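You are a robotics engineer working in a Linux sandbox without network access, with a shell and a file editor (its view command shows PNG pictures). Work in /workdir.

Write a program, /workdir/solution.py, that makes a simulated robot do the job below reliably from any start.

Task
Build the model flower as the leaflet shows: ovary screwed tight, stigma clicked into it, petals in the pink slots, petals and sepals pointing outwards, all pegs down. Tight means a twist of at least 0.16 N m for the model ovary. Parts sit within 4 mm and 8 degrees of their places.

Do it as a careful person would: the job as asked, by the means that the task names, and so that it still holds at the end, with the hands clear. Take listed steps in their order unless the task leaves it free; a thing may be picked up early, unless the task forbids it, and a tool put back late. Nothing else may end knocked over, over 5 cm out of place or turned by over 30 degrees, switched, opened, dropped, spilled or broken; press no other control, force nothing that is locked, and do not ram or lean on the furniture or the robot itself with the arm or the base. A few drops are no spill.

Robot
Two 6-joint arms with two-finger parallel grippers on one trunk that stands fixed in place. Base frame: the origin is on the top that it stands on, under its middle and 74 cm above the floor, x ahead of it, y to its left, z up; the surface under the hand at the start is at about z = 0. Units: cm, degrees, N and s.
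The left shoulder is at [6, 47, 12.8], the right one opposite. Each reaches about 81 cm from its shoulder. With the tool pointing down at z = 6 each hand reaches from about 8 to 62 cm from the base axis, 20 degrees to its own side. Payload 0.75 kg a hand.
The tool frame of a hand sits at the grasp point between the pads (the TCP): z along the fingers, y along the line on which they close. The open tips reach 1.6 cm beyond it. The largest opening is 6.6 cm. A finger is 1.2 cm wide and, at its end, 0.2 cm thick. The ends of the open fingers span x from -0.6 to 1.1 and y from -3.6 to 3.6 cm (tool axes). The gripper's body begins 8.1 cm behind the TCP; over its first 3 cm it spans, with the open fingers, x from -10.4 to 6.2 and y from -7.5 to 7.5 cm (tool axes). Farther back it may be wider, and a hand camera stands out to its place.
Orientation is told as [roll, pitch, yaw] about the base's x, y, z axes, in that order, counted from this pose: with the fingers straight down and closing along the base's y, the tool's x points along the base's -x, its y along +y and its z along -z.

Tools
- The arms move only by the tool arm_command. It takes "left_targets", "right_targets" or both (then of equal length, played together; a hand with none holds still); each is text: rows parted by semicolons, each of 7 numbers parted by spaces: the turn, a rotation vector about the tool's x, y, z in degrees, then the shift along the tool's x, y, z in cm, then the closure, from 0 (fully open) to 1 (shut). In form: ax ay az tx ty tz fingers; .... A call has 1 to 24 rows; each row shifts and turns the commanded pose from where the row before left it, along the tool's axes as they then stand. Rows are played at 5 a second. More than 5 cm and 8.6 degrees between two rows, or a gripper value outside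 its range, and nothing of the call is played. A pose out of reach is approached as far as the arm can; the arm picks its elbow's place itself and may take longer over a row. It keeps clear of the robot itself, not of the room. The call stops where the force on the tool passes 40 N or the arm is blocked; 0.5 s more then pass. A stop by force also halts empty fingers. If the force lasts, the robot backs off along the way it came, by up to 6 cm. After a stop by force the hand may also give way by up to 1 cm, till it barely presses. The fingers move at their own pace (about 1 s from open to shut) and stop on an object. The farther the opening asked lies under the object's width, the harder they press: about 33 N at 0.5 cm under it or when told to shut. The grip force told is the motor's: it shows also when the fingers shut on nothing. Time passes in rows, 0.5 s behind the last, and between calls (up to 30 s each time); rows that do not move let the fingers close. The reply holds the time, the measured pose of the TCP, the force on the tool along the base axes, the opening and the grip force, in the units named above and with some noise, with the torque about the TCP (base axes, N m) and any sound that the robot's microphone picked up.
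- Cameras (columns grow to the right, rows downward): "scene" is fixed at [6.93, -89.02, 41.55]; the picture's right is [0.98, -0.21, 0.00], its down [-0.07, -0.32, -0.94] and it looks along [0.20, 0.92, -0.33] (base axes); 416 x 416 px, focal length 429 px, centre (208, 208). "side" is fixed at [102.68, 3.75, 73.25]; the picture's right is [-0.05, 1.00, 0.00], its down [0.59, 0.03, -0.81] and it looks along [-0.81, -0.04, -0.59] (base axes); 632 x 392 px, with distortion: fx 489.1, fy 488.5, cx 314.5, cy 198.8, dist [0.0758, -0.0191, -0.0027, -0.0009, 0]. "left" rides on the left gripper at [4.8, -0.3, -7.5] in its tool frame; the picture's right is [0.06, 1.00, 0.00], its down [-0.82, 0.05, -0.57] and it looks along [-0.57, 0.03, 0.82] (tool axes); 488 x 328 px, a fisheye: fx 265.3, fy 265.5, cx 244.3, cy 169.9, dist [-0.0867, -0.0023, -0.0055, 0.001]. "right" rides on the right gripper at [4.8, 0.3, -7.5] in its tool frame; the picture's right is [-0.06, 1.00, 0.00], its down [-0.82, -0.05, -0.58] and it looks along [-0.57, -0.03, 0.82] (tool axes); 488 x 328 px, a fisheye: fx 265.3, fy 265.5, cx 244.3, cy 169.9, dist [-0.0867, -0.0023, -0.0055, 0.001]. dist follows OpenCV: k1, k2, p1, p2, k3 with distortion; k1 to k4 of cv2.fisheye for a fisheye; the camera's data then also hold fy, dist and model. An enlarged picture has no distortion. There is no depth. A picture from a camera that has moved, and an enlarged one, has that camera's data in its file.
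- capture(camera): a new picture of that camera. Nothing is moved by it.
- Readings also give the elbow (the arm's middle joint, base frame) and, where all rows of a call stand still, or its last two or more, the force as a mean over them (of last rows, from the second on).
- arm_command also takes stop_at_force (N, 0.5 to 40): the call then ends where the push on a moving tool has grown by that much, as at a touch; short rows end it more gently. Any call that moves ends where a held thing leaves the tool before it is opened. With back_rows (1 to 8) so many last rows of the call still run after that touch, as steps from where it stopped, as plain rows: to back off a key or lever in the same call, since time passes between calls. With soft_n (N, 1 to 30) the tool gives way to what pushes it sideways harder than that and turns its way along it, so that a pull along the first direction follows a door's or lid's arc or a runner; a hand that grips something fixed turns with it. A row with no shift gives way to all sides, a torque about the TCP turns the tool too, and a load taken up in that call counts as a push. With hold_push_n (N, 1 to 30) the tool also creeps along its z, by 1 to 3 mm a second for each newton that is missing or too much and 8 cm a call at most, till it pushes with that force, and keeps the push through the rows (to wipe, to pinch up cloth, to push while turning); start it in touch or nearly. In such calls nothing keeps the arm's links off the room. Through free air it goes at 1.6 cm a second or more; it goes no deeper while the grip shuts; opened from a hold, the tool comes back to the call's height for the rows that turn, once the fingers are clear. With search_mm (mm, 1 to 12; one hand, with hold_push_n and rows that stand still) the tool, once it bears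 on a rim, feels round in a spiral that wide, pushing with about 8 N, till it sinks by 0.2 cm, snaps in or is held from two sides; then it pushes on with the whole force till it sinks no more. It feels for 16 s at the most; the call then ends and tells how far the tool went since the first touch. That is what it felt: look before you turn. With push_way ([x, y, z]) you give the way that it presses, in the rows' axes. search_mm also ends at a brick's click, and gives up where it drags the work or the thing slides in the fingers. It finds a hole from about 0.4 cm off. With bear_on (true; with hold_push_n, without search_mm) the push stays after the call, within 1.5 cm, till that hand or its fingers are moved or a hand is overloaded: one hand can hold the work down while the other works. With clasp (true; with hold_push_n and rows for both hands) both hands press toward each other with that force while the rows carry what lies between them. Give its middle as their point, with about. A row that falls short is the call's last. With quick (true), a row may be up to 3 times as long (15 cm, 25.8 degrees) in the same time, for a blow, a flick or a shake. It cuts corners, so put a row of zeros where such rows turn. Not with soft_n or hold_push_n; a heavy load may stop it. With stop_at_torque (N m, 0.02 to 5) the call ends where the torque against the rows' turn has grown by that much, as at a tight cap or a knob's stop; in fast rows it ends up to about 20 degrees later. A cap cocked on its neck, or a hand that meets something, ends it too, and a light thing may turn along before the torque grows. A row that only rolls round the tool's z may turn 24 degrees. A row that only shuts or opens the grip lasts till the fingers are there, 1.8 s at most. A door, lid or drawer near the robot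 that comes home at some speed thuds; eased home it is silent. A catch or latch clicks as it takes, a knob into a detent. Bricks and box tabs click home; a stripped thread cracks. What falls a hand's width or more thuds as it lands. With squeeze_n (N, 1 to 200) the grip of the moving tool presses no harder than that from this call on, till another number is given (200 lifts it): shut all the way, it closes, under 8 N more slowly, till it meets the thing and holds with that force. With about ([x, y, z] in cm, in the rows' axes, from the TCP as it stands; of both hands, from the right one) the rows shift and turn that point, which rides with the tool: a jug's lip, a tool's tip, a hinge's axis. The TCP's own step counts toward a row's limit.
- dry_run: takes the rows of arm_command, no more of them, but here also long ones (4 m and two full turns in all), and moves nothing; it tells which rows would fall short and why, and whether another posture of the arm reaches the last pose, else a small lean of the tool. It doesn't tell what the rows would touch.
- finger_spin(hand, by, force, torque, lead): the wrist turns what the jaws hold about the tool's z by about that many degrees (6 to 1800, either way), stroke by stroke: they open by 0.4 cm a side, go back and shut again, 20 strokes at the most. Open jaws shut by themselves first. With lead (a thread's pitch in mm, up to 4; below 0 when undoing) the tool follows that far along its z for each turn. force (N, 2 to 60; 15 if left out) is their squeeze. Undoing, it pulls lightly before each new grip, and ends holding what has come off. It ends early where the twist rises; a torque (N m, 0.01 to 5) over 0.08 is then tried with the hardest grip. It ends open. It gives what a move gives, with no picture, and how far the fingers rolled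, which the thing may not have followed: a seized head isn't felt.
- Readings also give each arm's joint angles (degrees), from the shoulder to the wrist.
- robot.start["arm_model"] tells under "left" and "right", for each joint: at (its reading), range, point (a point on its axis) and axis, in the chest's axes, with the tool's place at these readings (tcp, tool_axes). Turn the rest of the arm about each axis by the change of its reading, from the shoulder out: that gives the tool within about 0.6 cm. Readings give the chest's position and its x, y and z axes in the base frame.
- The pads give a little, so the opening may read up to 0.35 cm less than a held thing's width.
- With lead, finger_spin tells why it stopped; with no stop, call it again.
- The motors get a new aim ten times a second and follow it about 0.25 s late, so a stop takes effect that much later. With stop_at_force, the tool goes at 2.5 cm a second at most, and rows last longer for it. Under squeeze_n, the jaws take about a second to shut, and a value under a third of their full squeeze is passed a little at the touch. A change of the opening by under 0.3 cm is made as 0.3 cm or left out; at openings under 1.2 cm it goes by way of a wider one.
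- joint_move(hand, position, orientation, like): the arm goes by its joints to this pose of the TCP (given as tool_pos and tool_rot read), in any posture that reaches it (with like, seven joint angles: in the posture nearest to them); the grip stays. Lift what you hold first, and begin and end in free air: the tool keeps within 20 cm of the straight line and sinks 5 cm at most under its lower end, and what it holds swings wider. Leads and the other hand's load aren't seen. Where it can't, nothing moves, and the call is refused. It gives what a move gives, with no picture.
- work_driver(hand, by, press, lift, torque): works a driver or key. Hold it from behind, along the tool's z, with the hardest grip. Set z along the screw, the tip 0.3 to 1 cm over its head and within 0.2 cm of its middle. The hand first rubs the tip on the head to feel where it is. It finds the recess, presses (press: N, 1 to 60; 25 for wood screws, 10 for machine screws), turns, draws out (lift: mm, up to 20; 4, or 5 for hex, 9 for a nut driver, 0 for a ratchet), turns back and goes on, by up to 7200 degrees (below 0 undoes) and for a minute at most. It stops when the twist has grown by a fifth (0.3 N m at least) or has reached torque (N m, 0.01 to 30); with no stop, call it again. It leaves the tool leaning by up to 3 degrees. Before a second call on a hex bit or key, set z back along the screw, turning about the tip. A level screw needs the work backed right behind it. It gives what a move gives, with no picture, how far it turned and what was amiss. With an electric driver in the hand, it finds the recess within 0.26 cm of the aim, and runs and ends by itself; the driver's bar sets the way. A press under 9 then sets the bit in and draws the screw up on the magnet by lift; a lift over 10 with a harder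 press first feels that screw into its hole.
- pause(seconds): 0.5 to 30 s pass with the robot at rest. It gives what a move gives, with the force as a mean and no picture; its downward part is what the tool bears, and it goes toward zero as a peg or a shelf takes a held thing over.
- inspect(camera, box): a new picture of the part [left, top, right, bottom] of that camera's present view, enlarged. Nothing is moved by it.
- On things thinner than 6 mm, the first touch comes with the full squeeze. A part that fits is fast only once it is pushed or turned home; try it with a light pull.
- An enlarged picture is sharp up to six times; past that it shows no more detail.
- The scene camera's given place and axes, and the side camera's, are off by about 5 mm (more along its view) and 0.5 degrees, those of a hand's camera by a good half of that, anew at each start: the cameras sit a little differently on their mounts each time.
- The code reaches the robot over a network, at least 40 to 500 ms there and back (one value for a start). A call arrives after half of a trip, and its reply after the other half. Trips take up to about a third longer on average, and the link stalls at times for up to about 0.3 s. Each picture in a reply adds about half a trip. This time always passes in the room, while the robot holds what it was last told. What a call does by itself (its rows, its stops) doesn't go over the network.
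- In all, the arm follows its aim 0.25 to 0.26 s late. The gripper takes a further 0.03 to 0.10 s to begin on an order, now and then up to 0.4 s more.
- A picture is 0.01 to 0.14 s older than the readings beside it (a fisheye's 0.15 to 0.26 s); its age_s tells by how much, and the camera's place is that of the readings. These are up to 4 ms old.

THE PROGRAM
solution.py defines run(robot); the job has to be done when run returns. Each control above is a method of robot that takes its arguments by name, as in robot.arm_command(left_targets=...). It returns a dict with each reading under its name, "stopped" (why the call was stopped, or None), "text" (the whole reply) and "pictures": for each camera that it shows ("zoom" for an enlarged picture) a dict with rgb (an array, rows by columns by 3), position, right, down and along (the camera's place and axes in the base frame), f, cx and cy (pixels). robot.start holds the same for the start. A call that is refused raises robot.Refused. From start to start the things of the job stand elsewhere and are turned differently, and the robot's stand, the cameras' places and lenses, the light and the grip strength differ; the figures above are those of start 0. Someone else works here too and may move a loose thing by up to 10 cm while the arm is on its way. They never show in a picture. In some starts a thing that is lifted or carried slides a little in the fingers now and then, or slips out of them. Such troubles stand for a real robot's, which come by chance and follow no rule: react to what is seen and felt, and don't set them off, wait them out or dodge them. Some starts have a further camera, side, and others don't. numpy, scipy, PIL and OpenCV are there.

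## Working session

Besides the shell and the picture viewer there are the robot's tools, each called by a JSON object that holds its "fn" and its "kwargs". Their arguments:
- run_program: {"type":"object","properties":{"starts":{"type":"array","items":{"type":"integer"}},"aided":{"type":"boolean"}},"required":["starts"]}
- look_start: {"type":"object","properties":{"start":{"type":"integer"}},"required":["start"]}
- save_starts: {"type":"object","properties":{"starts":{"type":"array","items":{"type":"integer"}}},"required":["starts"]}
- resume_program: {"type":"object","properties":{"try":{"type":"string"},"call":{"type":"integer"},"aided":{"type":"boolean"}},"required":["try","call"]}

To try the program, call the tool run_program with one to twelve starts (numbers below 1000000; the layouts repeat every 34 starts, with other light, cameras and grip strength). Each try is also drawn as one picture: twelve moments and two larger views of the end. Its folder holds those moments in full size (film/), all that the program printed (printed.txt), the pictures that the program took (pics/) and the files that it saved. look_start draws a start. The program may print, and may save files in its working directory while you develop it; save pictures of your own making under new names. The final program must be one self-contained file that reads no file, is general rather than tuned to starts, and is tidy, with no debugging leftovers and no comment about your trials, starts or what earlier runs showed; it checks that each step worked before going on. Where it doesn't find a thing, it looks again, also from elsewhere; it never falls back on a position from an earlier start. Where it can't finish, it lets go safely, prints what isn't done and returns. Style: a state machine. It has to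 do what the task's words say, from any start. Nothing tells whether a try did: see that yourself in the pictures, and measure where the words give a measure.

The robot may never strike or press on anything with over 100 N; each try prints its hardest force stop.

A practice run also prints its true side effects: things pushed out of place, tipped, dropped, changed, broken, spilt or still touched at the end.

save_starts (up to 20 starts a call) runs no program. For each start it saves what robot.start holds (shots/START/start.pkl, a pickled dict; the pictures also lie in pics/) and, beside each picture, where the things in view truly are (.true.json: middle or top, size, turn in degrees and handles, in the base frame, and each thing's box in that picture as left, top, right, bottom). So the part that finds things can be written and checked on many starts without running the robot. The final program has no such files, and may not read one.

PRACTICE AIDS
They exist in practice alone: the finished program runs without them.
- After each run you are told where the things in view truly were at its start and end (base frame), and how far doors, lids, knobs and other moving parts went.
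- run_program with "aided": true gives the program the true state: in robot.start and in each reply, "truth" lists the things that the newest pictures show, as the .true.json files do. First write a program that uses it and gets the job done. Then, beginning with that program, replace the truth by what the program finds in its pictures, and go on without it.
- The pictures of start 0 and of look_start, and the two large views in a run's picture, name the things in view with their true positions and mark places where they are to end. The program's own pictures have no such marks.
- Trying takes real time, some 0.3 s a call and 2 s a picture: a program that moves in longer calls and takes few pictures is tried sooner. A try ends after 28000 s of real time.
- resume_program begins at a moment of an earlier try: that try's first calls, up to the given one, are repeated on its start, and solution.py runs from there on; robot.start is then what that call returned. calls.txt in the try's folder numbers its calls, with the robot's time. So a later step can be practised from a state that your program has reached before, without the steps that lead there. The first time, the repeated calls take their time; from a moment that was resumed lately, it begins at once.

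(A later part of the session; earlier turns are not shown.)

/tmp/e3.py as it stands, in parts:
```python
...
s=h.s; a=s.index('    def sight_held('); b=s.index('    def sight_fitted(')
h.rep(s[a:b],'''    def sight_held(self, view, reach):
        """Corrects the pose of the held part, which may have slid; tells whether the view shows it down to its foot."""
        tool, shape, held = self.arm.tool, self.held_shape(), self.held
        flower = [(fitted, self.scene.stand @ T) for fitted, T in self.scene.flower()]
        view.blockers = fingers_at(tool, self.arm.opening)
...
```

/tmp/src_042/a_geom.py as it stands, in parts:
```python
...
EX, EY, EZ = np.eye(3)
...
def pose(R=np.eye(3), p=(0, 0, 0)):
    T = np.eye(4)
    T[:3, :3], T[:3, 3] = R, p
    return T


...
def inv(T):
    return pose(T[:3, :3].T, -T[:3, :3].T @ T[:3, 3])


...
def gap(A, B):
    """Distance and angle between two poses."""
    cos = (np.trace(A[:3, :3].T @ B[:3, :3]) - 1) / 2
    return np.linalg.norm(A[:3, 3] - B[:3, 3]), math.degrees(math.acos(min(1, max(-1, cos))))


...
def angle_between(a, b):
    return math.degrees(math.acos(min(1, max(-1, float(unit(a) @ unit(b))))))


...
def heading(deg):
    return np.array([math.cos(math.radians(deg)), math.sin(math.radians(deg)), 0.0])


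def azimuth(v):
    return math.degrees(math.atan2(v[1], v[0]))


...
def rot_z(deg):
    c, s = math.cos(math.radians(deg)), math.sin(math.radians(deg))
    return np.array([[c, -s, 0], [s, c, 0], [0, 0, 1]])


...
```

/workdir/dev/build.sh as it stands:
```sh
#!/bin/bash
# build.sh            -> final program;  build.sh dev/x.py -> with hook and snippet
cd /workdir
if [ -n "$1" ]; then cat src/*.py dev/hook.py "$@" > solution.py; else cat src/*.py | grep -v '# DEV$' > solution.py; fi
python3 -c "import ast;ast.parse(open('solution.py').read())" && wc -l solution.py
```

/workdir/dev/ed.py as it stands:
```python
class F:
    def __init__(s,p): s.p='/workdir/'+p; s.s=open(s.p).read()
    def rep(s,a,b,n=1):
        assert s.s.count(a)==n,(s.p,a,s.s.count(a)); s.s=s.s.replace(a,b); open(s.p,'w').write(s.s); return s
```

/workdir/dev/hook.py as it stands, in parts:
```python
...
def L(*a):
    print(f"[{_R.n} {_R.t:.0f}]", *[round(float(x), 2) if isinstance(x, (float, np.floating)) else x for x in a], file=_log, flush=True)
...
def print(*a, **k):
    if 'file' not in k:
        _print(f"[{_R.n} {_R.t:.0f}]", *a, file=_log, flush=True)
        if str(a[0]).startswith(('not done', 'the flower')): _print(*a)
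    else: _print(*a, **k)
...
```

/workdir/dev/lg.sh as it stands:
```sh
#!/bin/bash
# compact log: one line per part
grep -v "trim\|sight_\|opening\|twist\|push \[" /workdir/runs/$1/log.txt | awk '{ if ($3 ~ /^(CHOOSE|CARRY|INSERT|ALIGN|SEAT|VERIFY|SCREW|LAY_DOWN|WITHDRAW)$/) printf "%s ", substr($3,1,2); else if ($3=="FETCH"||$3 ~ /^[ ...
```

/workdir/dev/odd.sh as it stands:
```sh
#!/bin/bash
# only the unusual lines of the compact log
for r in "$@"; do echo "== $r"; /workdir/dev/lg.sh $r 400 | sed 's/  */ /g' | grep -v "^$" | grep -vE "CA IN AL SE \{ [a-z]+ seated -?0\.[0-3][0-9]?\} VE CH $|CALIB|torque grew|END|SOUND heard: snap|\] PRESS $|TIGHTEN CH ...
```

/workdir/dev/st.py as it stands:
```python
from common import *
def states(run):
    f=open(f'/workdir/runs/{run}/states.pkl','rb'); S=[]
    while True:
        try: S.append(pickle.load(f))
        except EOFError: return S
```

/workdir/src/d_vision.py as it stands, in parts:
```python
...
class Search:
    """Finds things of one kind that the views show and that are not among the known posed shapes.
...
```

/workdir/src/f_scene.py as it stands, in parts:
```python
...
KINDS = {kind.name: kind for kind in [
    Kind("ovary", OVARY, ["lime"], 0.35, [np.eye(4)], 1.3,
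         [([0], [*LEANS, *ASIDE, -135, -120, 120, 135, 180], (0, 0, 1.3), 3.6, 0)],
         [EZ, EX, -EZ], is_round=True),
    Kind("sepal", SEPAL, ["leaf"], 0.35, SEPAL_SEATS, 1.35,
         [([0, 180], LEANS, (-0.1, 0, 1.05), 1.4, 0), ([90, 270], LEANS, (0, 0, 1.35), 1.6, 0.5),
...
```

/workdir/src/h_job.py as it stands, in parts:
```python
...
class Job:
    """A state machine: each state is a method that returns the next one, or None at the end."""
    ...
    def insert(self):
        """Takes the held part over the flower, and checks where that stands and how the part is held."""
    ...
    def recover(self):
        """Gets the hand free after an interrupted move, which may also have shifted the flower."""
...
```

View /tmp/m.jpg

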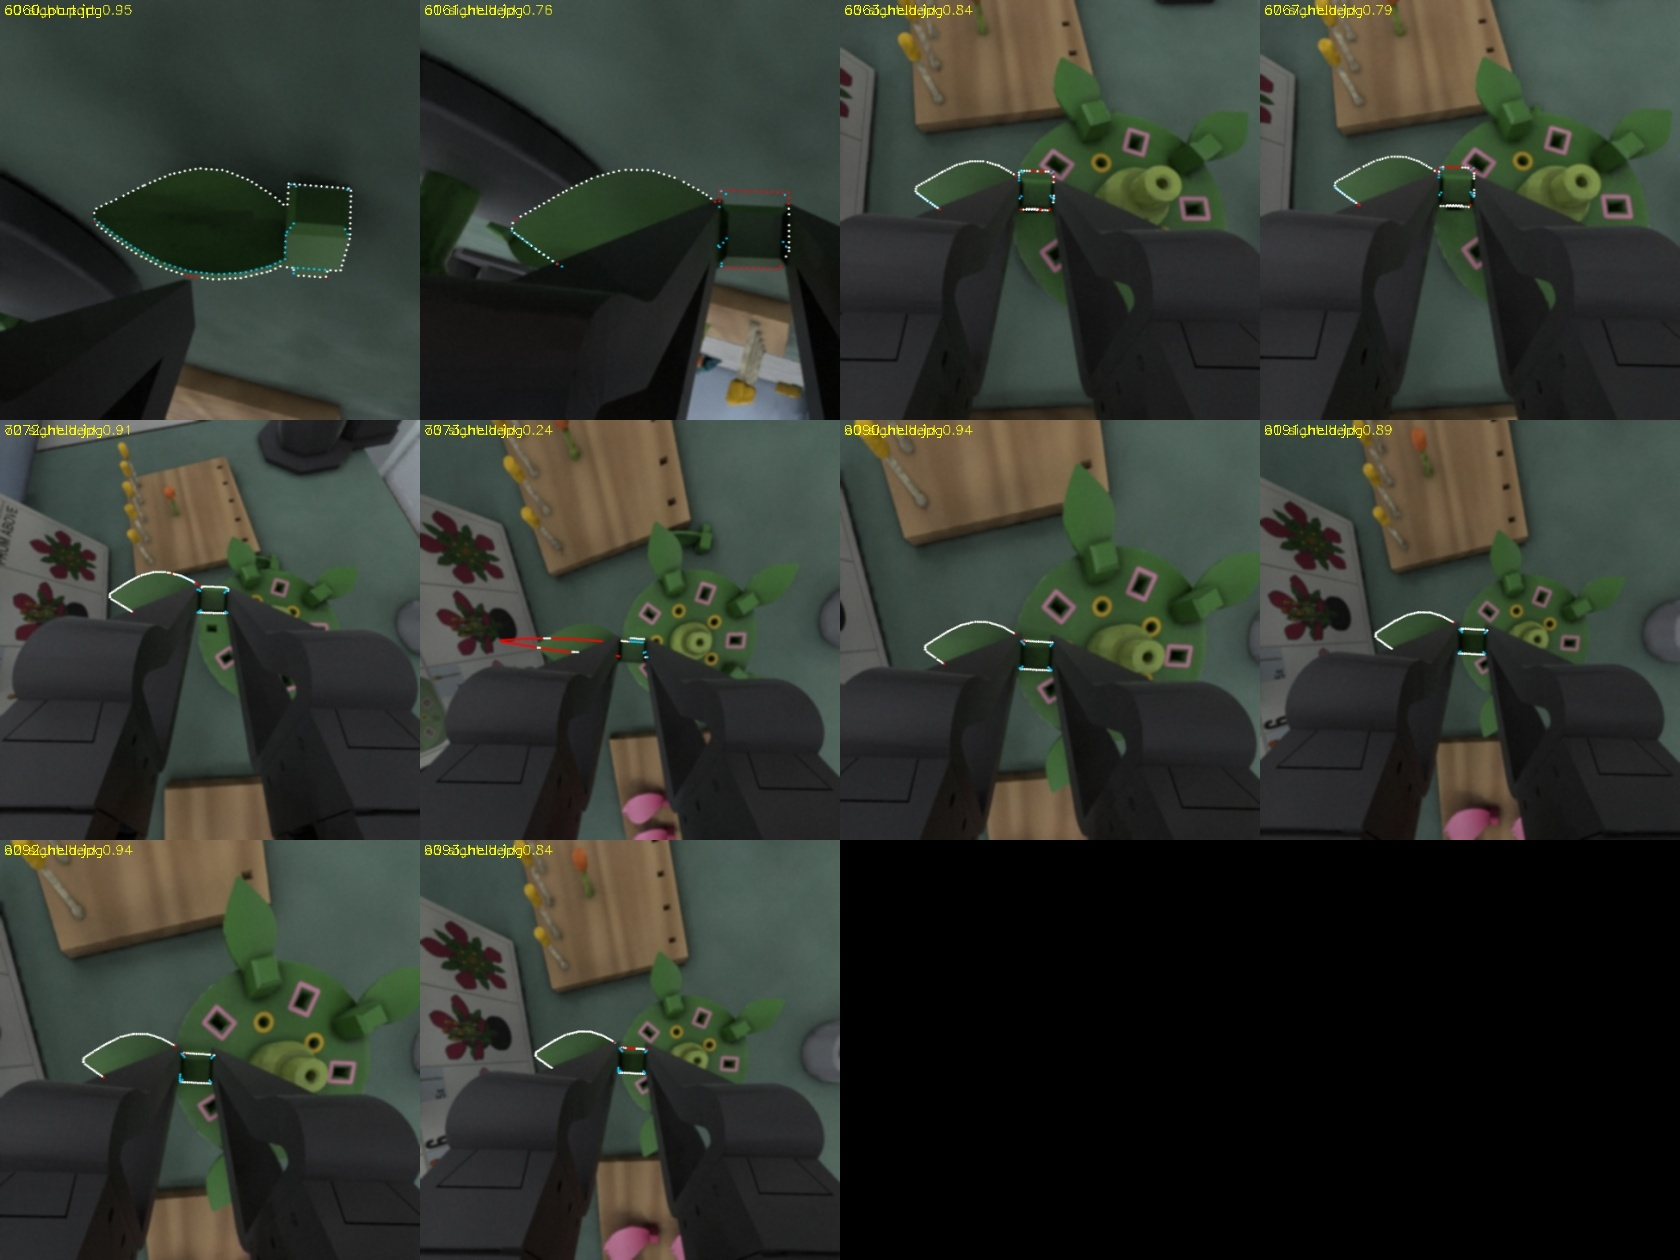

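```bash
cd /workdir; cat dev/t70.py; cat > dev/t86.py <<'E'
"""seat misses by grasp"""
import sys,glob,os; sys.path.insert(0,'/workdir/dev')
from off import *
import off
T=collections.defaultdict(list)
for run in sorted(os.path.basename(r) for a in sys.argv[1:] for r in glob.glob(f'/workdir/runs/{a}*')):
    S=states(run); cur=None
    for i,(n,d) in enumerate(S[:-1]):
        if n=='fetch': cur=None
        if n=='seat':
            kind=KINDS[d['plan'][0][0]]; G=inv(d['job']['held']); mount=d['arms'][d['arm']]['mount']
            g=kind.grasps[d['plan'][2]] if d['plan'][2]<len(kind.grasps) else None
            cam=G@mount; eo=angle_between(cam[:3,3]-kind.foot,EZ)
            az=int(round((azimuth(G[:3,1])-90)/90)*90)%360 if not kind.is_round else 0
            lean=-math.degrees(math.atan2(np.cross(G[:3,1],EZ)@G[:3,2],-G[2,2]))
            miss=S[i+1][0]=='withdraw'
            if cur is None: cur=[]; T[kind.name,az,int(round(lean/10)*10)].append((cur,eo))
            cur.append(miss)
for k in sorted(T):
    v=T[k]; print(k,len(v),'eo',round(np.mean([e for _,e in v])),'first miss',sum(c[0] for c,_ in v),'series',[sum(c) for c,_ in v if c[0]])
E
python3 dev/t86.py 037 039 040 041 042
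```

```text
import glob,re,collections,sys
st=collections.defaultdict(list)
for f in sorted(sum([glob.glob(f'/workdir/runs/{r}_start*/log.txt') for r in sys.argv[1:]],[])):
    cur=None
    for l in open(f):
        m=re.search(r'FETCH (\w+) .*? (left|right) (\S+) ',l)
        if m:
            cur=[m.group(1),m.group(2),m.group(3),[],f.split('/')[-2],l.split(']')[0]]; st[(m.group(1),m.group(3).split('/')[1])].append(cur)
        m=re.search(r'(\w+) seated (\S+)',l)
        if m and cur: cur[3].append(float(m.group(2)))
for k in sorted(st):
    v=[c for c in st[k] if c[3]]
    if not v: continue
    n=collections.Counter(len(c[3]) if c[3][-1]<0.7 else -len(c[3]) for c in v)
    print(k,len(v),dict(sorted(n.items())))
for k in sorted(st):
    for c in st[k]:
        if len(c[3])>2 or (c[3] and c[3][-1]>=0.7): print(c)
('ovary', 0, -60) 7 eo 80 first miss 3 series [1, 1, 1]
('ovary', 0, -50) 8 eo 71 first miss 4 series [1, 1, 1, 1]
('ovary', 0, 0) 2 eo 25 first miss 0 series []
('ovary', 0, 40) 1 eo 13 first miss 0 series []
('ovary', 0, 50) 41 eo 20 first miss 3 series [2, 1, 1]
('ovary', 0, 60) 1 eo 26 first miss 0 series []
('petal', 0, -40) 5 eo 57 first miss 2 series [1, 4]
('petal', 0, -30) 14 eo 48 first miss 3 series [4, 1, 1]
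('petal', 0, -20) 56 eo 39 first miss 2 series [1, 1]
('petal', 0, -10) 46 eo 31 first miss 3 series [1, 1, 1]
('petal', 0, 0) 120 eo 22 first miss 1 series [1]
('petal', 0, 10) 32 eo 15 first miss 0 series []
('petal', 180, -20) 3 eo 38 first miss 0 series []
('petal', 180, -10) 2 eo 30 first miss 0 series []
('petal', 180, 0) 20 eo 22 first miss 0 series []
('petal', 180, 10) 2 eo 14 first miss 0 series []
('sepal', 0, -30) 7 eo 47 first miss 3 series [1, 1, 1]
('sepal', 0, -20) 39 eo 38 first miss 4 series [1, 1, 1, 1]
('sepal', 0, -10) 49 eo 30 first miss 3 series [1, 1, 1]
('sepal', 0, 0) 114 eo 22 first miss 2 series [1, 1]
('sepal', 0, 10) 24 eo 15 first miss 1 series [1]
('sepal', 90, -60) 1 eo 72 first miss 0 series []
('sepal', 90, -40) 3 eo 53 first miss 1 series [1]
('sepal', 90, -30) 3 eo 45 first miss 0 series []
('sepal', 90, -20) 3 eo 37 first miss 0 series []
('sepal', 90, -10) 4 eo 29 first miss 0 series []
('sepal', 90, 0) 2 eo 22 first miss 0 series []
('sepal', 90, 30) 3 eo 4 first miss 1 series [5]
('sepal', 90, 40) 3 eo 10 first miss 0 series []
('sepal', 90, 50) 3 eo 17 first miss 1 series [5]
('sepal', 180, -10) 1 eo 30 first miss 0 series []
('sepal', 180, 0) 5 eo 24 first miss 0 series []
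('sepal', 180, 10) 1 eo 12 first miss 0 series []
('sepal', 180, 20) 3 eo 6 first miss 0 series []
('sepal', 180, 30) 1 eo 4 first miss 0 series []
('sepal', 270, -60) 2 eo 72 first miss 0 series []
('sepal', 270, -40) 2 eo 53 first miss 1 series [1]
('sepal', 270, -30) 5 eo 45 first miss 0 series []
('sepal', 270, -20) 6 eo 37 first miss 0 series []
('sepal', 270, -10) 4 eo 30 first miss 0 series []
('sepal', 270, 10) 5 eo 15 first miss 1 series [1]
('sepal', 270, 30) 2 eo 5 first miss 0 series []
('sepal', 270, 40) 3 eo 11 first miss 0 series []
('sepal', 270, 50) 4 eo 18 first miss 1 series [2]
('stamen', 0, -30) 4 eo 33 first miss 0 series []
('stamen', 0, -20) 60 eo 26 first miss 3 series [1, 1, 1]
('stamen', 0, -10) 98 eo 20 first miss 2 series [2, 1]
('stamen', 0, 0) 115 eo 15 first miss 3 series [1, 1, 1]
('stamen', 0, 40) 2 eo 8 first miss 0 series []
('stamen', 0, 50) 15 eo 13 first miss 0 series []
('stigma', 0, -30) 3 eo 38 first miss 0 series []
('stigma', 0, -20) 6 eo 30 first miss 2 series [1, 1]
('stigma', 0, -10) 20 eo 24 first miss 6 series [1, 1, 1, 1, 1, 1]
('stigma', 0, 0) 8 eo 18 first miss 0 series []
('stigma', 0, 50) 22 eo 15 first miss 0 series []
```

```bash
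cd /workdir; cat dev/e7.py; cat > dev/t87.py <<'E'
"""jumps of the stand, and parts found elsewhere"""
import sys,glob,os; sys.path.insert(0,'/workdir/dev')
from st import *
for run in sorted(os.path.basename(r) for r in glob.glob('/workdir/runs/0[234]*')):
    if not os.path.exists(f'/workdir/runs/{run}/states.pkl'): continue
    try: S=states(run)
    except Exception as e: continue
    for (n,a),(m,b) in zip(S,S[1:]):
        A,B=a['scene'][0],b['scene'][0]
        if A is not None and B is not None and (gap(A,B)[0]>1.5 or gap(A,B)[1]>8): print(run,n,a['n'],'fitted',len(a['scene'][4]),A[:2,3].round(1),B[:2,3].round(1),np.round(gap(A,B),1))
        if n=='fetch' and m=='survey': print('     ',run,a['n'],'vanished',a['plan'][0][0],'fitted',len(a['scene'][4]),'moves',a['plan'][0][3] if len(a['plan'][0])>3 else '')
E
python3 dev/t87.py
```

```text
def STOP(job,state): return _R.t>1500
      021_start2 401 vanished stigma fitted 11 moves 5
      021_start9 497 vanished petal fitted 7 moves 1
      026_start35 472 vanished stamen fitted 16 moves 4
      026_start36 51 vanished ovary fitted 0 moves 0
026_start37 screw 88 fitted 1 [31.4  6. ] [31.2  5.9] [ 0.2 25.2]
026_start37 insert 203 fitted 1 [31.5  6.2] [31.4  6.3] [ 0.1 17.2]
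      026_start37 259 vanished sepal fitted 3 moves 0
      026_start43 71 vanished ovary fitted 0 moves 2
      026_start43 196 vanished sepal fitted 2 moves 0
      027_start101 83 vanished ovary fitted 0 moves 3
      027_start101 189 vanished sepal fitted 2 moves 0
      027_start101 292 vanished sepal fitted 5 moves 2
027_start72 insert 174 fitted 1 [32.2 -2. ] [32.3 -1.7] [ 0.4 12.7]
      027_start79 51 vanished ovary fitted 0 moves 0
      027_start79 64 vanished ovary fitted 0 moves 0
      027_start79 76 vanished ovary fitted 0 moves 0
      027_start91 51 vanished ovary fitted 0 moves 0
      027_start93 339 vanished stigma fitted 11 moves 1
      030_start120 321 vanished stigma fitted 11 moves 0
      037_start2062 170 vanished sepal fitted 3 moves 0
040_start174 tighten 116 fitted 1 [32.3 -2.1] [32.3 -1.9] [0.2 9.1]
      040_start175 164 vanished sepal fitted 3 moves 0
      041_start228 51 vanished ovary fitted 0 moves 0
      041_start235 370 vanished stigma fitted 11 moves 0
      041_start237 522 vanished stamen fitted 14 moves 1
```

```bash
cd /workdir
cat > dev/e12.py <<'E'
def STOP(job,state): return _R.t>1700
_carry=Job.carry; _done=set(); _rng=np.random.default_rng(int(_time.time()))
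def carry(s):
    n=len(s.scene.fitted)
    if n in (0,3,8,11,13,16) and n not in _done and s.plan.seat is not None:
        _done.add(n); T=s.scene.stand; d=_rng.uniform(4,9)*heading(_rng.uniform(60,300)); a=_rng.uniform(-25,25)
        s.scene.stand=pose(rot_z(a)@T[:3,:3],T[:3,3]+d); L('SHIFTED',d,a)
    return _carry(s)
Job.carry=carry
E
awk 'length>120' src/*.py; dev/build.sh dev/e12.py
```

```text
2312 solution.py
```

{"fn": "run_program", "kwargs": {"starts": [272,275,279,288]}}

```text
start 272: the program ran to its end; ended at 1154 s after 764 calls; force stops 0; side effects: none; picture: runs/043_start272/film.png
truly, at the start (base frame, cm): flower model stand middle [39.6, -4.7, 6.3], turned -78.0 degrees; model petal middle [23.1, 39.8, 1.4], turned 166.0 degrees; model sepal middle [26.1, -21.5, 2.0], turned -90.0 degrees; model stamen middle [41.5, -21.5, 4.8], turned -90.0 degrees; model petal middle [26.9, 26.7, 2.8], turned -85.0 degrees; model sepal middle [26.1, -26.5, 2.0], turned -90.0 degrees; model stamen middle [41.5, -26.5, 4.8], turned -90.0 degrees; model petal middle [27.6, 18.1, 2.8], turned -85.0 degrees; model sepal middle [23.1, -31.8, 1.9], turned -87.0 degrees; model stamen middle [41.5, -31.5, 4.8], turned -90.0 degrees; model petal middle [35.6, 39.2, 1.4], turned 146.0 degrees; model sepal middle [26.1, -36.5, 2.0], turned -90.0 degrees; model stamen middle [41.5, -36.5, 4.8], turned -90.0 degrees; model petal middle [37.8, 27.7, 2.8], turned -85.0 degrees; model sepal middle [26.1, -41.5, 2.0], turned -90.0 degrees; model stamen middle [41.5, -41.5, 4.8], turned -90.0 degrees
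truly, at the end (base frame, cm): flower model stand middle [39.8, -4.3, 6.3], turned -82.0 degrees; model petal middle [43.8, -12.3, 12.2], turned -154.0 degrees; model sepal middle [45.7, 1.5, 11.5], turned -44.0 degrees; model stamen middle [36.5, -4.8, 14.2], turned -51.0 degrees; model petal middle [33.4, -10.6, 12.2], turned 134.0 degrees; model sepal middle [36.2, 3.1, 11.4], turned 26.0 degrees; model stamen middle [38.4, -1.4, 14.2], turned -125.0 degrees; model petal middle [48.7, -3.0, 12.2], turned -82.0 degrees; model sepal middle [47.2, -8.2, 11.4], turned -118.0 degrees; model stamen middle [42.8, -5.8, 14.2], turned 78.0 degrees; model petal middle [31.9, -0.2, 12.2], turned 62.0 degrees; model sepal middle [31.6, -5.5, 11.4], turned 98.0 degrees; model stamen middle [39.3, -7.6, 14.2], turned 66.0 degrees; model petal middle [41.3, 4.5, 12.2], turned -10.0 degrees; model sepal middle [38.4, -12.5, 11.4], turned 170.0 degrees; model stamen middle [42.2, -2.0, 14.2], turned 74.0 degrees
the flower is built
t 1153.8 calls 764 pics 180

start 275: the program ran to its end; ended at 1108 s after 678 calls; force stops 0; side effects: none; picture: runs/043_start275/film.png
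truly, at the start (base frame, cm): flower model stand middle [30.3, 5.7, 6.3], turned -121.0 degrees; model petal middle [24.1, 43.0, 2.8], turned -100.0 degrees; model sepal middle [28.6, -14.0, 2.0], turned -138.0 degrees; model stamen middle [36.5, -16.5, 4.8], turned -90.0 degrees; model petal middle [22.7, 34.5, 2.8], turned -100.0 degrees; model sepal middle [21.1, -21.5, 2.0], turned -90.0 degrees; model stamen middle [36.5, -21.5, 4.8], turned -90.0 degrees; model petal middle [21.2, 26.0, 2.8], turned -100.0 degrees; model sepal middle [4.8, -23.5, 0.9], turned 65.0 degrees; model stamen middle [36.5, -26.5, 4.8], turned -90.0 degrees; model petal middle [39.4, 43.2, 1.4], turned 169.0 degrees; model sepal middle [11.6, -30.7, 0.9], turned 0.0 degrees; model stamen middle [36.5, -31.5, 4.8], turned -90.0 degrees; model petal middle [33.5, 32.7, 2.8], turned -100.0 degrees; model sepal middle [36.1, -41.6, 1.5], turned 6.0 degrees; model stamen middle [36.5, -36.5, 4.8], turned -90.0 degrees
truly, at the end (base frame, cm): flower model stand middle [30.3, 5.7, 6.3], turned -121.0 degrees; model petal middle [37.1, 11.5, 12.2], turned -49.0 degrees; model sepal middle [38.6, 6.3, 11.4], turned -85.0 degrees; model stamen middle [27.5, 7.4, 14.2], turned 60.0 degrees; model petal middle [21.4, 4.9, 12.2], turned 95.0 degrees; model sepal middle [24.1, 0.3, 11.4], turned 131.0 degrees; model stamen middle [31.1, 8.9, 14.2], turned 44.0 degrees; model petal middle [26.9, 13.9, 12.2], turned 23.0 degrees; model sepal middle [32.3, 13.7, 11.4], turned -13.0 degrees; model stamen middle [33.6, 6.0, 14.2], turned -116.0 degrees; model petal middle [28.3, -3.0, 12.2], turned 167.0 degrees; model sepal middle [33.6, -2.0, 11.4], turned -157.0 degrees; model stamen middle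 [27.9, 3.5, 14.2], turned 116.0 degrees; model petal middle [38.0, 1.0, 12.2], turned -121.0 degrees; model sepal middle [23.3, 10.0, 11.4], turned 59.0 degrees; model stamen middle [31.6, 2.6, 14.2], turned -171.0 degrees
the flower is built
t 1107.5 calls 678 pics 164

start 279: the program ran to its end; ended at 803 s after 542 calls; force stops 0; side effects: none; picture: runs/043_start279/film.png
truly, at the start (base frame, cm): flower model stand middle [27.5, -2.7, 6.3], turned 64.0 degrees; model petal middle [25.0, 32.5, 2.8], turned -70.0 degrees; model sepal middle [26.1, -21.5, 2.0], turned -90.0 degrees; model stamen middle [41.5, -21.5, 4.8], turned -90.0 degrees; model petal middle [27.9, 24.4, 2.8], turned -70.0 degrees; model sepal middle [26.1, -26.5, 2.0], turned -90.0 degrees; model stamen middle [41.5, -26.5, 4.8], turned -90.0 degrees; model petal middle [30.8, 16.3, 2.8], turned -70.0 degrees; model sepal middle [16.4, -28.5, 0.9], turned 7.0 degrees; model stamen middle [41.5, -31.5, 4.8], turned -90.0 degrees; model petal middle [35.4, 36.2, 2.8], turned -70.0 degrees; model sepal middle [21.1, -37.7, 1.8], turned -45.0 degrees; model stamen middle [41.5, -36.5, 4.8], turned -90.0 degrees; model petal middle [38.3, 28.1, 2.8], turned -70.0 degrees; model sepal middle [33.4, -43.4, 1.9], turned -27.0 degrees; model stamen middle [41.5, -41.5, 4.8], turned -90.0 degrees
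truly, at the end (base frame, cm): flower model stand middle [27.5, -2.7, 6.3], turned 64.0 degrees; model petal middle [21.3, -9.1, 12.2], turned 136.0 degrees; model sepal middle [23.6, 4.6, 11.4], turned 28.0 degrees; model stamen middle [29.8, -0.3, 14.2], turned 93.0 degrees; model petal middle [19.5, 1.2, 12.2], turned 64.0 degrees; model sepal middle [34.9, -6.3, 11.4], turned -116.0 degrees; model stamen middle [26.0, 0.2, 14.2], turned 31.0 degrees; model petal middle [36.3, -1.2, 12.2], turned -80.0 degrees; model sepal middle [33.2, 3.3, 11.4], turned -44.0 degrees; model stamen middle [27.0, -6.0, 14.2], turned 158.0 degrees; model petal middle [31.7, -10.6, 12.2], turned -152.0 degrees; model sepal middle [26.3, -10.9, 11.4], turned 172.0 degrees; model stamen middle [24.3, -3.3, 14.2], turned 25.0 degrees; model petal middle [28.8, 6.1, 12.2], turned -8.0 degrees; model sepal middle [19.3, -4.1, 11.4], turned 100.0 degrees; model stamen middle [30.4, -4.1, 14.2], turned -86.0 degrees
the flower is built
t 803.2 calls 542 pics 134

start 288: the program ran to its end; ended at 995 s after 524 calls; force stops 0; side effects: none; picture: runs/043_start288/film.png
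truly, at the start (base frame, cm): flower model stand middle [28.2, 6.7, 6.3], turned 126.0 degrees; model petal middle [23.6, 42.9, 2.8], turned -88.0 degrees; model sepal middle [17.7, -13.8, 1.9], turned -96.0 degrees; model stamen middle [36.5, -16.5, 4.8], turned -90.0 degrees; model petal middle [23.8, 34.3, 2.8], turned -88.0 degrees; model sepal middle [21.1, -21.5, 2.0], turned -90.0 degrees; model stamen middle [36.5, -21.5, 4.8], turned -90.0 degrees; model petal middle [24.1, 25.7, 2.8], turned -88.0 degrees; model sepal middle [10.0, -22.6, 0.9], turned -58.0 degrees; model stamen middle [36.5, -26.5, 4.8], turned -90.0 degrees; model petal middle [34.6, 43.2, 2.8], turned -88.0 degrees; model sepal middle [21.1, -31.5, 2.0], turned -90.0 degrees; model stamen middle [36.5, -31.5, 4.8], turned -90.0 degrees; model petal middle [34.8, 34.6, 2.8], turned -88.0 degrees; model sepal middle [21.1, -36.5, 2.0], turned -90.0 degrees; model stamen middle [36.5, -36.5, 4.8], turned -90.0 degrees
truly, at the end (base frame, cm): flower model stand middle [28.2, 6.7, 6.3], turned 126.0 degrees; model petal middle [20.9, 11.9, 12.2], turned 54.0 degrees; model sepal middle [25.6, 14.5, 11.4], turned 18.0 degrees; model stamen middle [24.9, 6.7, 14.2], turned -46.0 degrees; model petal middle [21.0, 1.3, 12.2], turned 126.0 degrees; model sepal middle [25.6, -1.2, 11.4], turned 162.0 degrees; model stamen middle [27.1, 9.8, 14.2], turned 123.0 degrees; model petal middle [37.1, 6.7, 12.2], turned -90.0 degrees; model sepal middle [34.9, 11.5, 11.4], turned -54.0 degrees; model stamen middle [27.2, 3.5, 14.2], turned 43.0 degrees; model petal middle [30.9, 15.2, 12.2], turned -18.0 degrees; model sepal middle [34.9, 1.8, 11.4], turned -126.0 degrees; model stamen middle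 [30.8, 8.6, 14.2], turned 141.0 degrees; model petal middle [31.0, -1.8, 12.2], turned -162.0 degrees; model sepal middle [19.9, 6.6, 11.4], turned 90.0 degrees; model stamen middle [30.8, 4.7, 14.2], turned 111.0 degrees
the flower is built
t 994.8 calls 524 pics 131
```

```bash
cd /workdir; dev/odd.sh 043_start272 043_start275 043_start279 043_start288 | cut -c1-330; grep -A14 SHIFTED runs/043_start272/log.txt | cut -c1-150 | head -100
```

```text
== 043_start272
[31 52] SURVEY { cpu 24.16} { missing {} boards 2 leaflet True} CH 
[52 90] FETCH ovary [38.9 16.1 3.9] [ 1. 0. -0.] left 0/60 2.65 CA 
[61 123] SHIFTED [-4.14 0.84 0. ] 1.54 IN IN AL SE { ovary seated 1.35} WI IN AL SE { ovary seated 1.27} WI IN AL SE { ovary seated 1.35} WI IN AL SE { ovary seated 1.33} WI IN AL SE { ovary seated 1.41} WI IN 
[114 188] GIVE_BACK LA CH 
[120 200] FETCH ovary [ 23.7 -11.9 2.1] [1. 0. 0.] left 0/50 2.15 CA IN AL SE { ovary seated 0.4} VE CH SC SC SC SC 
[222 376] FETCH sepal [ 26.2 -36.7 2. ] [-0.1 0.1 1. ] right 0/10 0.22 CA 
[229 389] SHIFTED [-4.43 7.56 0. ] 11.0 IN IN AL SE { sepal seated 0.08} VE CH 
[326 516] FETCH petal [27.3 26.5 2.8] [-0. 0. 1.] left 0/10 0.93 CA IN IN 
[336 532] GIVE_BACK LA CH 
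[364 572] FETCH petal [28.1 17.9 2.8] [-0.1 -0. 1. ] left 0/10 0.35 CA 
[371 584] SHIFTED [-1.61 -8.14 0. ] -13.12 IN 
[372 584] GIVE_BACK LA CH 
[378 595] FETCH petal [36.1 39. 1.4] [-0.3 -0.1 0.9] left -180/30 4.52 CA IN 
[388 610] GIVE_BACK LA CH 
[393 618] FETCH petal [17.6 -4.2 0.6] [-0.5 -0. 0.9] right 0/10 0.5 CA IN IN AL SE { petal seated 0.18} VE CH 
[469 725] FETCH stigma [ 13.4 -33. 0.8] [1. 0. 0.] right 0/105 9.38 RELAY CA LA CH 
[483 752] FETCH stigma [ 16.6 -16.1 1. ] [ 1. 0. -0.] right 0/50 2.38 CA 
[490 763] SHIFTED [-2.39 5.34 0. ] -23.55 IN IN AL WI IN IN AL WI IN IN AL SE { stigma seated -2.28} WI IN 
[562 863] GIVE_BACK LA CH 
[568 876] FETCH stigma [22.5 6.7 1.3] [1. 0. 0.] left 0/50 2.29 CH 
[592 913] PRESS { push 2.0 [ 0.05 -0.1 7.92] 1.14} { push -0.5 [-0.01 -0.16 7.55] 1.14} { push 3.1 [-0. -0.13 7.46] 1.14} { push 4.9 [-0. -0.13 7.46] 1.14} { push 8.6 [ 0.02 -0.1 7.44] 1.14} { push 11.5 [ 0.03 -0.1 7.43] 1.14} 
[648 984] FETCH stamen [ 41.7 -36.9 4.8] [0. 0. 1.] right 0/20 2.2 CA 
[655 998] SHIFTED [0.42 4.67 0. ] -18.55 IN IN AL SE { stamen seated -0.16} VE CH 
[725 1091] FETCH stamen [ 41.8 -31.9 4.8] [-0. 0. 1.] right 0/20 0.35 CA 
[732 1103] SHIFTED [-0.56 4.88 0. ] 18.31 IN IN AL SE { stamen seated -0.0} VE CH 
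[752 1131] INSPECT { fitted ({'sepal': 5, 'petal': 5, 'stamen': 5, 'ovary': 1, 'stigma': 1}) loose []} CH 
[763 1148] FINISH { the flower is built} { fitted ({'sepal': 5, 'petal': 5, 'stamen': 5, 'ovary': 1, 'stigma': 1}) loose []} 
== 043_start275
[31 54] SURVEY { cpu 25.45} { missing {} boards 2 leaflet True} CH 
[52 95] FETCH ovary [36.1 24.6 3.8] [ 1. 0. -0.] left 0/90 6.87 RELAY CA LA CH 
[66 138] FETCH ovary [11.5 17.9 1.8] [1. 0. 0.] left 0/50 1.86 CA 
[73 149] SHIFTED [-5.23 -4.94 0. ] 12.26 IN IN AL SE { ovary seated 0.38} VE CH SC SC SC SC 
[153 299] FETCH sepal [ 37.6 -41.4 1.5] [0.3 1. 0. ] right 90/50 5.56 CA IN AL SE { sepal seated 1.2} WI IN AL SE { sepal seated 0.08} VE CH 
[182 345] FETCH sepal [ 6.2 -23.2 0.9] [-0.3 -0. 0.9] right 0/30 0.52 CA 
[189 359] SHIFTED [-2.52 4.03 0. ] -23.57 IN IN AL SE { sepal seated 1.27} WI IN AL SE { sepal seated 1.16} WI IN AL SE { sepal seated 1.35} WI IN IN 
[238 427] GIVE_BACK LA CH 
[285 502] FETCH sepal [ 7.9 14.2 1. ] [-0.3 -0. 0.9] left 0/10 0.4 CH 
[288 511] FETCH sepal [ 7.6 14.3 1. ] [-0.3 -0. 0.9] left 0/10 0.38 CH 
[290 513] FETCH sepal [ 7.6 14.4 0.9] [-0.3 -0. 0.9] left 0/10 0.38 CA IN 
[300 528] SOUND heard: thud 
[300 528] STOPPED stopped in row 6 (left hand): the held thing left the tool; the commanded pose is now the measured one { interrupted: Stopped('stopped in row 6 (left hand): the held thing left the tool; the commanded pose is now
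[300 528] RECOVER CA 
[302 531] LOST { lost a sepal} 
[303 532] SURVEY { missing {} boards 2 leaflet True} CH 
[358 620] FETCH petal [40.2 43.6 1.4] [-0.3 0.1 1. ] left 0/10 0.12 CA IN AL SE { petal seated 0.49} VE CH 
[404 677] FETCH petal [24.9 43.2 2.8] [-0. -0. 1.] left 0/10 0.12 CA 
[411 692] SHIFTED [-7.74 4.44 0. ] 6.38 IN IN AL SE { petal seated 0.09} VE CH 
[428 714] FETCH petal [34.4 33. 2.8] [-0. -0. 1.] left 0/0 0.0 CA IN AL SE { petal seated 1.46} WI IN AL SE { petal seated 0.13} VE CH 
[479 790] FETCH stigma [ 31.4 -26.1 3.7] [ 0. -0. 1.] right 0/20 0.62 CA 
[487 807] SHIFTED [-4.77 -5.38 0. ] -2.28 IN IN AL SE { stigma seated 0.37} VE CH 
[504 830] PRESS { push 0.5 [-0.06 0.03 7.22] 1.06} { push 5.5 [-0.03 -0.05 7.19] 1.06} { push 6.8 [-0.05 -0.02 7.19] 1.06} { push 10.1 [-0.04 -0.04 7.18] 1.06} { push 11.8 [-0.04 -0.04 7.18] 1.06} { push 12.6 [-0.08 -0.04 7.16] 1.
[546 892] FETCH stamen [ 37.9 -31.2 4.8] [0. 0. 1.] right 0/20 1.62 CA 
[553 907] SHIFTED [1.32 5.25 0. ] 17.1 IN IN AL SE { stamen seated 0.27} VE CH 
[626 1011] FETCH stamen [ 37.9 -21.1 4.8] [0. 0. 1.] right 0/60 11.58 RELAY CA LA CH 
[639 1036] FETCH stamen [ 7.8 -26.6 0.7] [ 1. 0. -0.] left 0/50 4.02 CA 
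[649 1054] SHIFTED [-1.62 3.72 0. ] -9.13 IN IN AL SE { stamen seated 0.44} VE CH 
[666 1080] INSPECT { fitted ({'sepal': 5, 'petal': 5, 'stamen': 5, 'ovary': 1, 'stigma': 1}) loose []} CH 
[677 1101] FINISH { the flower is built} { fitted ({'sepal': 5, 'petal': 5, 'stamen': 5, 'ovary': 1, 'stigma': 1}) loose []} 
== 043_start279
[31 48] SURVEY { cpu 23.54} { missing {} boards 2 leaflet True} CH 
[52 85] FETCH ovary [41.2 18.3 4. ] [ 1. -0. -0.1] left 0/50 4.04 CH 
[55 105] FETCH ovary [41.3 18.2 3.6] [ 1. 0. -0.1] left 0/90 6.87 RELAY CA LA CH 
[68 124] FETCH ovary [19.7 11.8 1.8] [ 1. 0. -0.] left 0/50 1.87 CA 
[75 135] SHIFTED [-2.01 4.27 0. ] 13.47 IN IN AL SE { ovary seated 0.35} VE CH SC SC SC SC 
[170 296] FETCH sepal [ 16.4 -28.7 0.9] [-0.3 -0. 0.9] right 0/10 0.09 CA 
[177 308] SHIFTED [-6.85 -5.35 0. ] -22.35 IN IN AL SE { sepal seated 0.1} VE CH 
[275 436] FETCH petal [34.7 36.3 2.7] [-0.1 0. 1. ] left 0/20 0.35 CA 
[282 449] SHIFTED [-0.23 -6.09 0. ] -11.18 IN 
[283 449] GIVE_BACK LA CH 
[288 458] FETCH petal [11.6 8. 0.4] [-0.5 -0. 0.9] right 0/10 0.52 CH 
[301 478] FETCH petal [11.6 7.9 0.5] [-0.5 -0. 0.9] right -180/10 1.21 CA IN IN AL SE { petal seated 0.01} VE CH 
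[380 579] FETCH stigma [ 35.1 -31.6 3.7] [-0. 0. 1.] right 0/0 0.0 CA 
[388 593] SHIFTED [-2.03 -5.54 0. ] -10.82 IN IN AL SE { stigma seated 0.3} VE CH 
[405 612] PRESS { push 0.0 [-0.05 0.04 7.56] 1.08} { push 1.4 [-0.05 0.03 7.54] 1.08} { push 6.1 [-0.04 0.04 7.53] 1.08} { push 8.4 [-0.04 0.03 7.53] 1.08} { push 10.1 [-0.04 0.03 7.52] 1.08} { push 12.5 [-0.04 0.03 7.51] 1.08} { 
[444 662] FETCH stamen [ 41.7 -31.6 4.8] [-0. -0. 1.] right 0/0 0.01 CA 
[451 675] SHIFTED [-4.05 6.02 0. ] -13.28 IN IN AL SE { stamen seated 0.02} VE CH 
[508 750] FETCH stamen [ 41.7 -36.6 4.8] [-0. -0. 1.] right 0/0 0.0 CA 
[515 760] SHIFTED [-8.8 -0.28 0. ] -23.25 IN IN AL SE { stamen seated -0.01} VE CH 
[530 781] INSPECT { fitted ({'sepal': 5, 'petal': 5, 'stamen': 5, 'ovary': 1, 'stigma': 1}) loose []} CH 
[541 798] FINISH { the flower is built} { fitted ({'sepal': 5, 'petal': 5, 'stamen': 5, 'ovary': 1, 'stigma': 1}) loose []} 
== 043_start288
[31 62] SURVEY { cpu 24.95} { missing {} boards 2 leaflet True} CH 
[52 108] FETCH ovary [37.7 23. 4.1] [ 1. 0. -0.] left 0/60 4.79 CH 
[55 131] FETCH ovary [37.8 23.1 3.8] [ 1. 0. -0.] left 0/60 4.37 CA 
[62 144] SHIFTED [-2.2 -8.64 0. ] -17.07 IN IN AL SE { ovary seated 0.43} VE CH SC SC SC SC 
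[167 360] FETCH sepal [ 10.2 -22.4 0.9] [-0.3 -0. 0.9] right 0/30 0.52 CA 
[174 375] SHIFTED [-6.81 2.75 0. ] 15.5 IN IN AL SE { sepal seated 0.1} VE CH 
[279 551] FETCH petal [34.5 43.4 2.8] [-0.1 -0. 1. ] left 0/0 0.0 CA 
[286 567] SHIFTED [-4.58 -0.63 0. ] 13.67 IN IN AL SE { petal seated 0.09} VE CH 
[342 664] FETCH stigma [ 14.9 -33.4 0.8] [1. 0. 0.1] right 0/50 2.62 CA 
[350 684] SHIFTED [-2.69 4.75 0. ] -12.99 IN IN AL SE { stigma seated 0.3} VE CH 
[365 708] PRESS { push 1.0 [-0.05 -0.04 7.36] 1.07} { push -0.1 [-0.07 -0.04 7.36] 1.07} { push 0.7 [-0.07 -0.04 7.35] 1.07} { push 4.7 [-0.05 -0.03 7.31] 1.07} { push 7.3 [-0.05 -0.04 7.31] 1.07} { push 11.7 [-0.05 -0.04 7.3 ] 1.
[417 794] FETCH stamen [ 36.8 -26.3 4.8] [-0. -0. 1.] right 0/50 5.33 CA 
[424 809] SHIFTED [-5.63 -3.3 0. ] -15.09 IN IN AL SE { stamen seated -0.1} VE CH 
[484 915] FETCH stamen [ 36.9 -31.3 4.8] [0. 0. 1.] right 0/40 7.8 CA 
[492 931] SHIFTED [-4.1 3.52 0. ] -4.15 IN IN AL SE { stamen seated -0.0} VE CH 
[511 963] INSPECT { fitted ({'sepal': 5, 'petal': 5, 'stamen': 5, 'ovary': 1, 'stigma': 1}) loose []} CH 
[523 988] FINISH { the flower is built} { fitted ({'sepal': 5, 'petal': 5, 'stamen': 5, 'ovary': 1, 'stigma': 1}) loose []} 
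[61 123] SHIFTED [-4.14  0.84  0.  ] 1.54
[62 123]     sight_held True pic 26 q 0.95 t 0.95 seen 0.89 n1 [-0.14  0.01  0.06 -0.32 -1.38  0.36]
[62 123] INSERT
[64 128]     sight_held True pic 27 q 0.86 t 0.86 seen 0.89 n1 [-0.02  0.    0.06  0.13  0.31 -0.37]
[64 128]     sight_stand True pic 27 q 0.93 t 0.93 seen 0.27 n2 [ 1.95 -3.64 -0.06 -0.23 -0.03 -1.38]
[64 128] INSERT
[66 130]     sight_held True pic 28 q 0.85 t 0.85 seen 0.89 n1 [-0.    0.01 -0.01  0.04 -0.08 -0.21]
[66 130]     sight_stand True pic 28 q 0.75 t 0.75 seen 0.71 n1 [-0.02  0.01 -0.02 -0.02 -0.    0.14]
[66 130] ALIGN
[69 133]     sight_held True pic 29 q 0.90 t 0.90 seen 0.89 n1 [ 0.01 -0.01  0.01 -0.06 -0.02  0.05]
[69 133]     sight_stand True pic 29 q 0.72 t 0.72 seen 0.75 n1 [-0.02 -0.02  0.    0.03 -0.02 -0.15]
[72 136]     trim 3 True [-0.19 -0.09 -0.61  0.55  0.9  -0.07] -> [-0.01  0.    0.02 -0.04 -0.29 -0.34]
[72 136] SEAT
[73 138] ovary seated 1.35
[73 138] WITHDRAW
--
[229 389] SHIFTED [-4.43  7.56  0.  ] 11.0
[230 389]     sight_held True pic 63 q 0.98 t 0.98 seen 0.61 n1 [ 0.02 -0.02 -0.08 -0.06  0.23 -0.05]
[230 389] INSERT
[232 394]     sight_held True pic 64 q 0.98 t 0.98 seen 0.56 n1 [-0.02  0.01  0.01 -0.02  0.03 -0.01]
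[232 394]     sight_stand True pic 64 q 0.93 t 0.89 seen 0.39 n2 [ -4.18  -7.67   0.09   1.1   -0.16 -10.92]
[232 394] INSERT
[234 396]     sight_held True pic 65 q 0.98 t 0.98 seen 0.56 n1 [ 0.    0.    0.01 -0.05 -0.12 -0.08]
[234 396]     sight_stand True pic 65 q 0.99 t 0.99 seen 0.69 n1 [-0.05  0.02 -0.05 -0.67  0.2   0.  ]
[234 396] ALIGN
[237 399]     sight_held True pic 66 q 0.91 t 0.91 seen 0.59 n1 [ 0.   -0.01 -0.01  0.09  0.06 -0.05]
[237 399]     sight_stand True pic 66 q 0.98 t 0.96 seen 0.44 n1 [-0.    0.01  0.02 -0.37 -0.13  0.04]
[241 404]     trim 4 True [-0.02  0.04 -0.34 -0.37  0.06 -0.11] -> [ 0.01 -0.06 -0.17 -0.54 -0.07 -0.18]
[241 404] SEAT
[244 408] sepal seated 0.08
[246 412] VERIFY
--
[371 584] SHIFTED [-1.61 -8.14  0.  ] -13.12
[372 584]     sight_held True pic 94 q 0.92 t 0.92 seen 0.36 n1 [ 0.01  0.01 -0.   -0.01 -0.56  0.01]
[372 584] INSERT
[372 584] GIVE_BACK
[372 584] LAY_DOWN
[376 592]     trim 2 False [ 0.06  0.01 -0.29 -0.06 -0.01  0.08] -> [-0.02 -0.   -0.27 -0.73  1.4  -0.12]
[378 595] CHOOSE
[378 595] FETCH petal [36.1 39.   1.4] [-0.3 -0.1  0.9] left -180/30 4.52 
[380 599]     sight_part pic 95 q 0.80 t 0.80 seen 1.00 n1 [-0.01 -0.02 -0.09 -0.06  0.44 -0.51]
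[382 603]     trim 0 True [ 0.    0.17  0.15  0.29 -0.24 -0.01] -> [ 0.    0.17  0.15  0.29 -0.24 -0.01]
[385 607]     trim 2 True [-0.04  0.17  0.02  0.27 -0.13 -0.07] -> [-0.01  0.06  0.11  0.58 -0.25 -0.32]
[387 610]     opening 0.99
[387 610] CARRY
[388 610]     sight_held True pic 96 q 0.82 t 0.82 seen 0.25 n1 [ 0.13  0.   -0.1   0.31  0.98 -0.14]
[388 610] INSERT
--
[490 763] SHIFTED [-2.39  5.34  0.  ] -23.55
[491 763]     sight_held True pic 117 q 0.98 t 0.98 seen 0.80 n1 [-0.02 -0.02 -0.06  0.08  0.08  0.52]
[491 763] INSERT
[493 768]     sight_held True pic 118 q 0.95 t 0.91 seen 0.80 n1 [-0.11  0.01  0.02 -1.02  0.2  -1.27]
[493 768]     sight_stand True pic 118 q 0.88 t 0.88 seen 0.19 n4 [ 0.42 -6.03 -0.05  0.23  1.37 23.31]
[493 768] INSERT
[495 771]     sight_held False pic 119 q 0.83 t 0.68 seen 0.76 n31 [-0.11 -0.02  0.27 -0.05 -7.58 -0.14]
[495 771]     sight_stand True pic 119 q 0.70 t 0.70 seen 0.15 n1 [ 0.01  0.1   0.06 -0.03  0.02 -0.04]
[497 774]     sight_held True pic 120 q 1.00 t 1.00 seen 0.80 n1 [-0.02 -0.02  0.04 -0.41 -0.19 -0.45]
[497 774]     sight_stand True pic 120 q 0.93 t 0.93 seen 0.20 n1 [ 0.02 -0.02 -0.    0.09  0.01  0.12]
[497 774] ALIGN
[500 777]     sight_held True pic 121 q 0.79 t 0.76 seen 0.84 n22 [-0.07 -0.01  0.29  0.03 -6.73 -0.42]
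[500 777]     sight_stand True pic 121 q 0.77 t 0.77 seen 0.14 n1 [ 0.01  0.02  0.03 -0.17 -0.01 -0.37]
[506 784]     trim 6 False [-0.08  0.55 -0.18  6.16  2.09 -0.62] -> [ 0.13  0.08 -0.06  2.33 -0.34 -0.71]
[507 784]     sight_held False pic 122 q 0.71 t 0.71 seen 0.78 n31 [-0.25 -0.04  0.42 -0.41  4.14 -0.81]
--
[655 998] SHIFTED [0.42 4.67 0.  ] -18.55
[656 998]     sight_held True pic 152 q 0.98 t 0.97 seen 0.82 n1 [-0.06 -0.02  0.    0.69  0.38  0.08]
[656 998] INSERT
[658 1003]     sight_held True pic 153 q 0.96 t 0.96 seen 0.80 n1 [-0.   -0.   -0.   -0.12  0.05  0.05]
[658 1003]     sight_stand True pic 153 q 0.91 t 0.91 seen 0.36 n2 [-2.28 -4.13  0.04  0.31  0.47 18.61]
[658 1003] INSERT
[660 1006]     sight_held True pic 154 q 0.94 t 0.94 seen 0.80 n1 [-0.02  0.    0.05  0.04  0.16 -0.03]
[660 1006]     sight_stand True pic 154 q 0.85 t 0.85 seen 0.33 n1 [ 0.03  0.05  0.01 -0.14 -0.03  0.18]
[660 1006] ALIGN
[663 1010]     sight_held True pic 155 q 0.98 t 0.97 seen 0.79 n1 [ 0.03 -0.01 -0.06 -0.13 -0.39  0.06]
[663 1010]     sight_stand True pic 155 q 0.89 t 0.89 seen 0.34 n1 [-0.13  0.02  0.07 -0.47 -0.04 -0.28]
[665 1012]     trim 2 True [-0.08 -0.02 -0.39 -0.75  0.12 -0.19] -> [-0.03 -0.02  0.09 -0.34 -0.33 -0.25]
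[665 1012] SEAT
[668 1017] stamen seated -0.16
[670 1020] VERIFY
--
[732 1103] SHIFTED [-0.56  4.88  0.  ] 18.31
[733 1103]     sight_held True pic 169 q 0.99 t 0.99 seen 0.84 n1 [ 0.06 -0.02 -0.01  0.61 -0.21 -0.18]
[733 1103] INSERT
[735 1108]     sight_held True pic 170 q 0.99 t 0.99 seen 0.81 n1 [-0.02  0.    0.07  0.    0.21 -0.04]
[735 1108]     sight_stand False pic 170 q 0.09 t 0.09 seen 0.31 n4 [ 0.47 -0.31  0.02  0.    0.01  0.07]
[737 1111]     sight_held True pic 171 q 0.99 t 0.99 seen 0.82 n1 [ 0.    0.   -0.03 -0.06 -0.02 -0.  ]
[737 1111]     sight_stand False pic 171 q 0.15 t 0.15 seen 0.18 n4 [  2.04  -3.01  -0.15  -0.39  -0.32 -10.57]
[739 1114]     sight_held True pic 172 q 0.95 t 0.94 seen 0.81 n1 [ 0.   -0.   -0.01 -0.1  -0.01 -0.01]
[739 1114]     sight_stand True pic 172 q 0.88 t 0.88 seen 0.22 n4 [ -3.97  -2.63  -0.25  -0.07  -0.58 -18.59]
[739 1114] INSERT
[741 1117]     sight_held True pic 173 q 0.98 t 0.98 seen 0.82 n1 [-0.    0.    0.05  0.02 -0.02 -0.04]
[741 1117]     sight_stand True pic 173 q 0.78 t 0.78 seen 0.38 n1 [ 0.05  0.03  0.06 -0.03  0.02  0.09]
[741 1117] ALIGN
[744 1121]     sight_held True pic 174 q 1.00 t 1.00 seen 0.81 n1 [ 0.01 -0.   -0.04 -0.11  0.07  0.  ]
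[744 1121]     sight_stand True pic 174 q 0.73 t 0.73 seen 0.32 n1 [-0.15 -0.05  0.14 -0.49 -0.04 -0.04]
```

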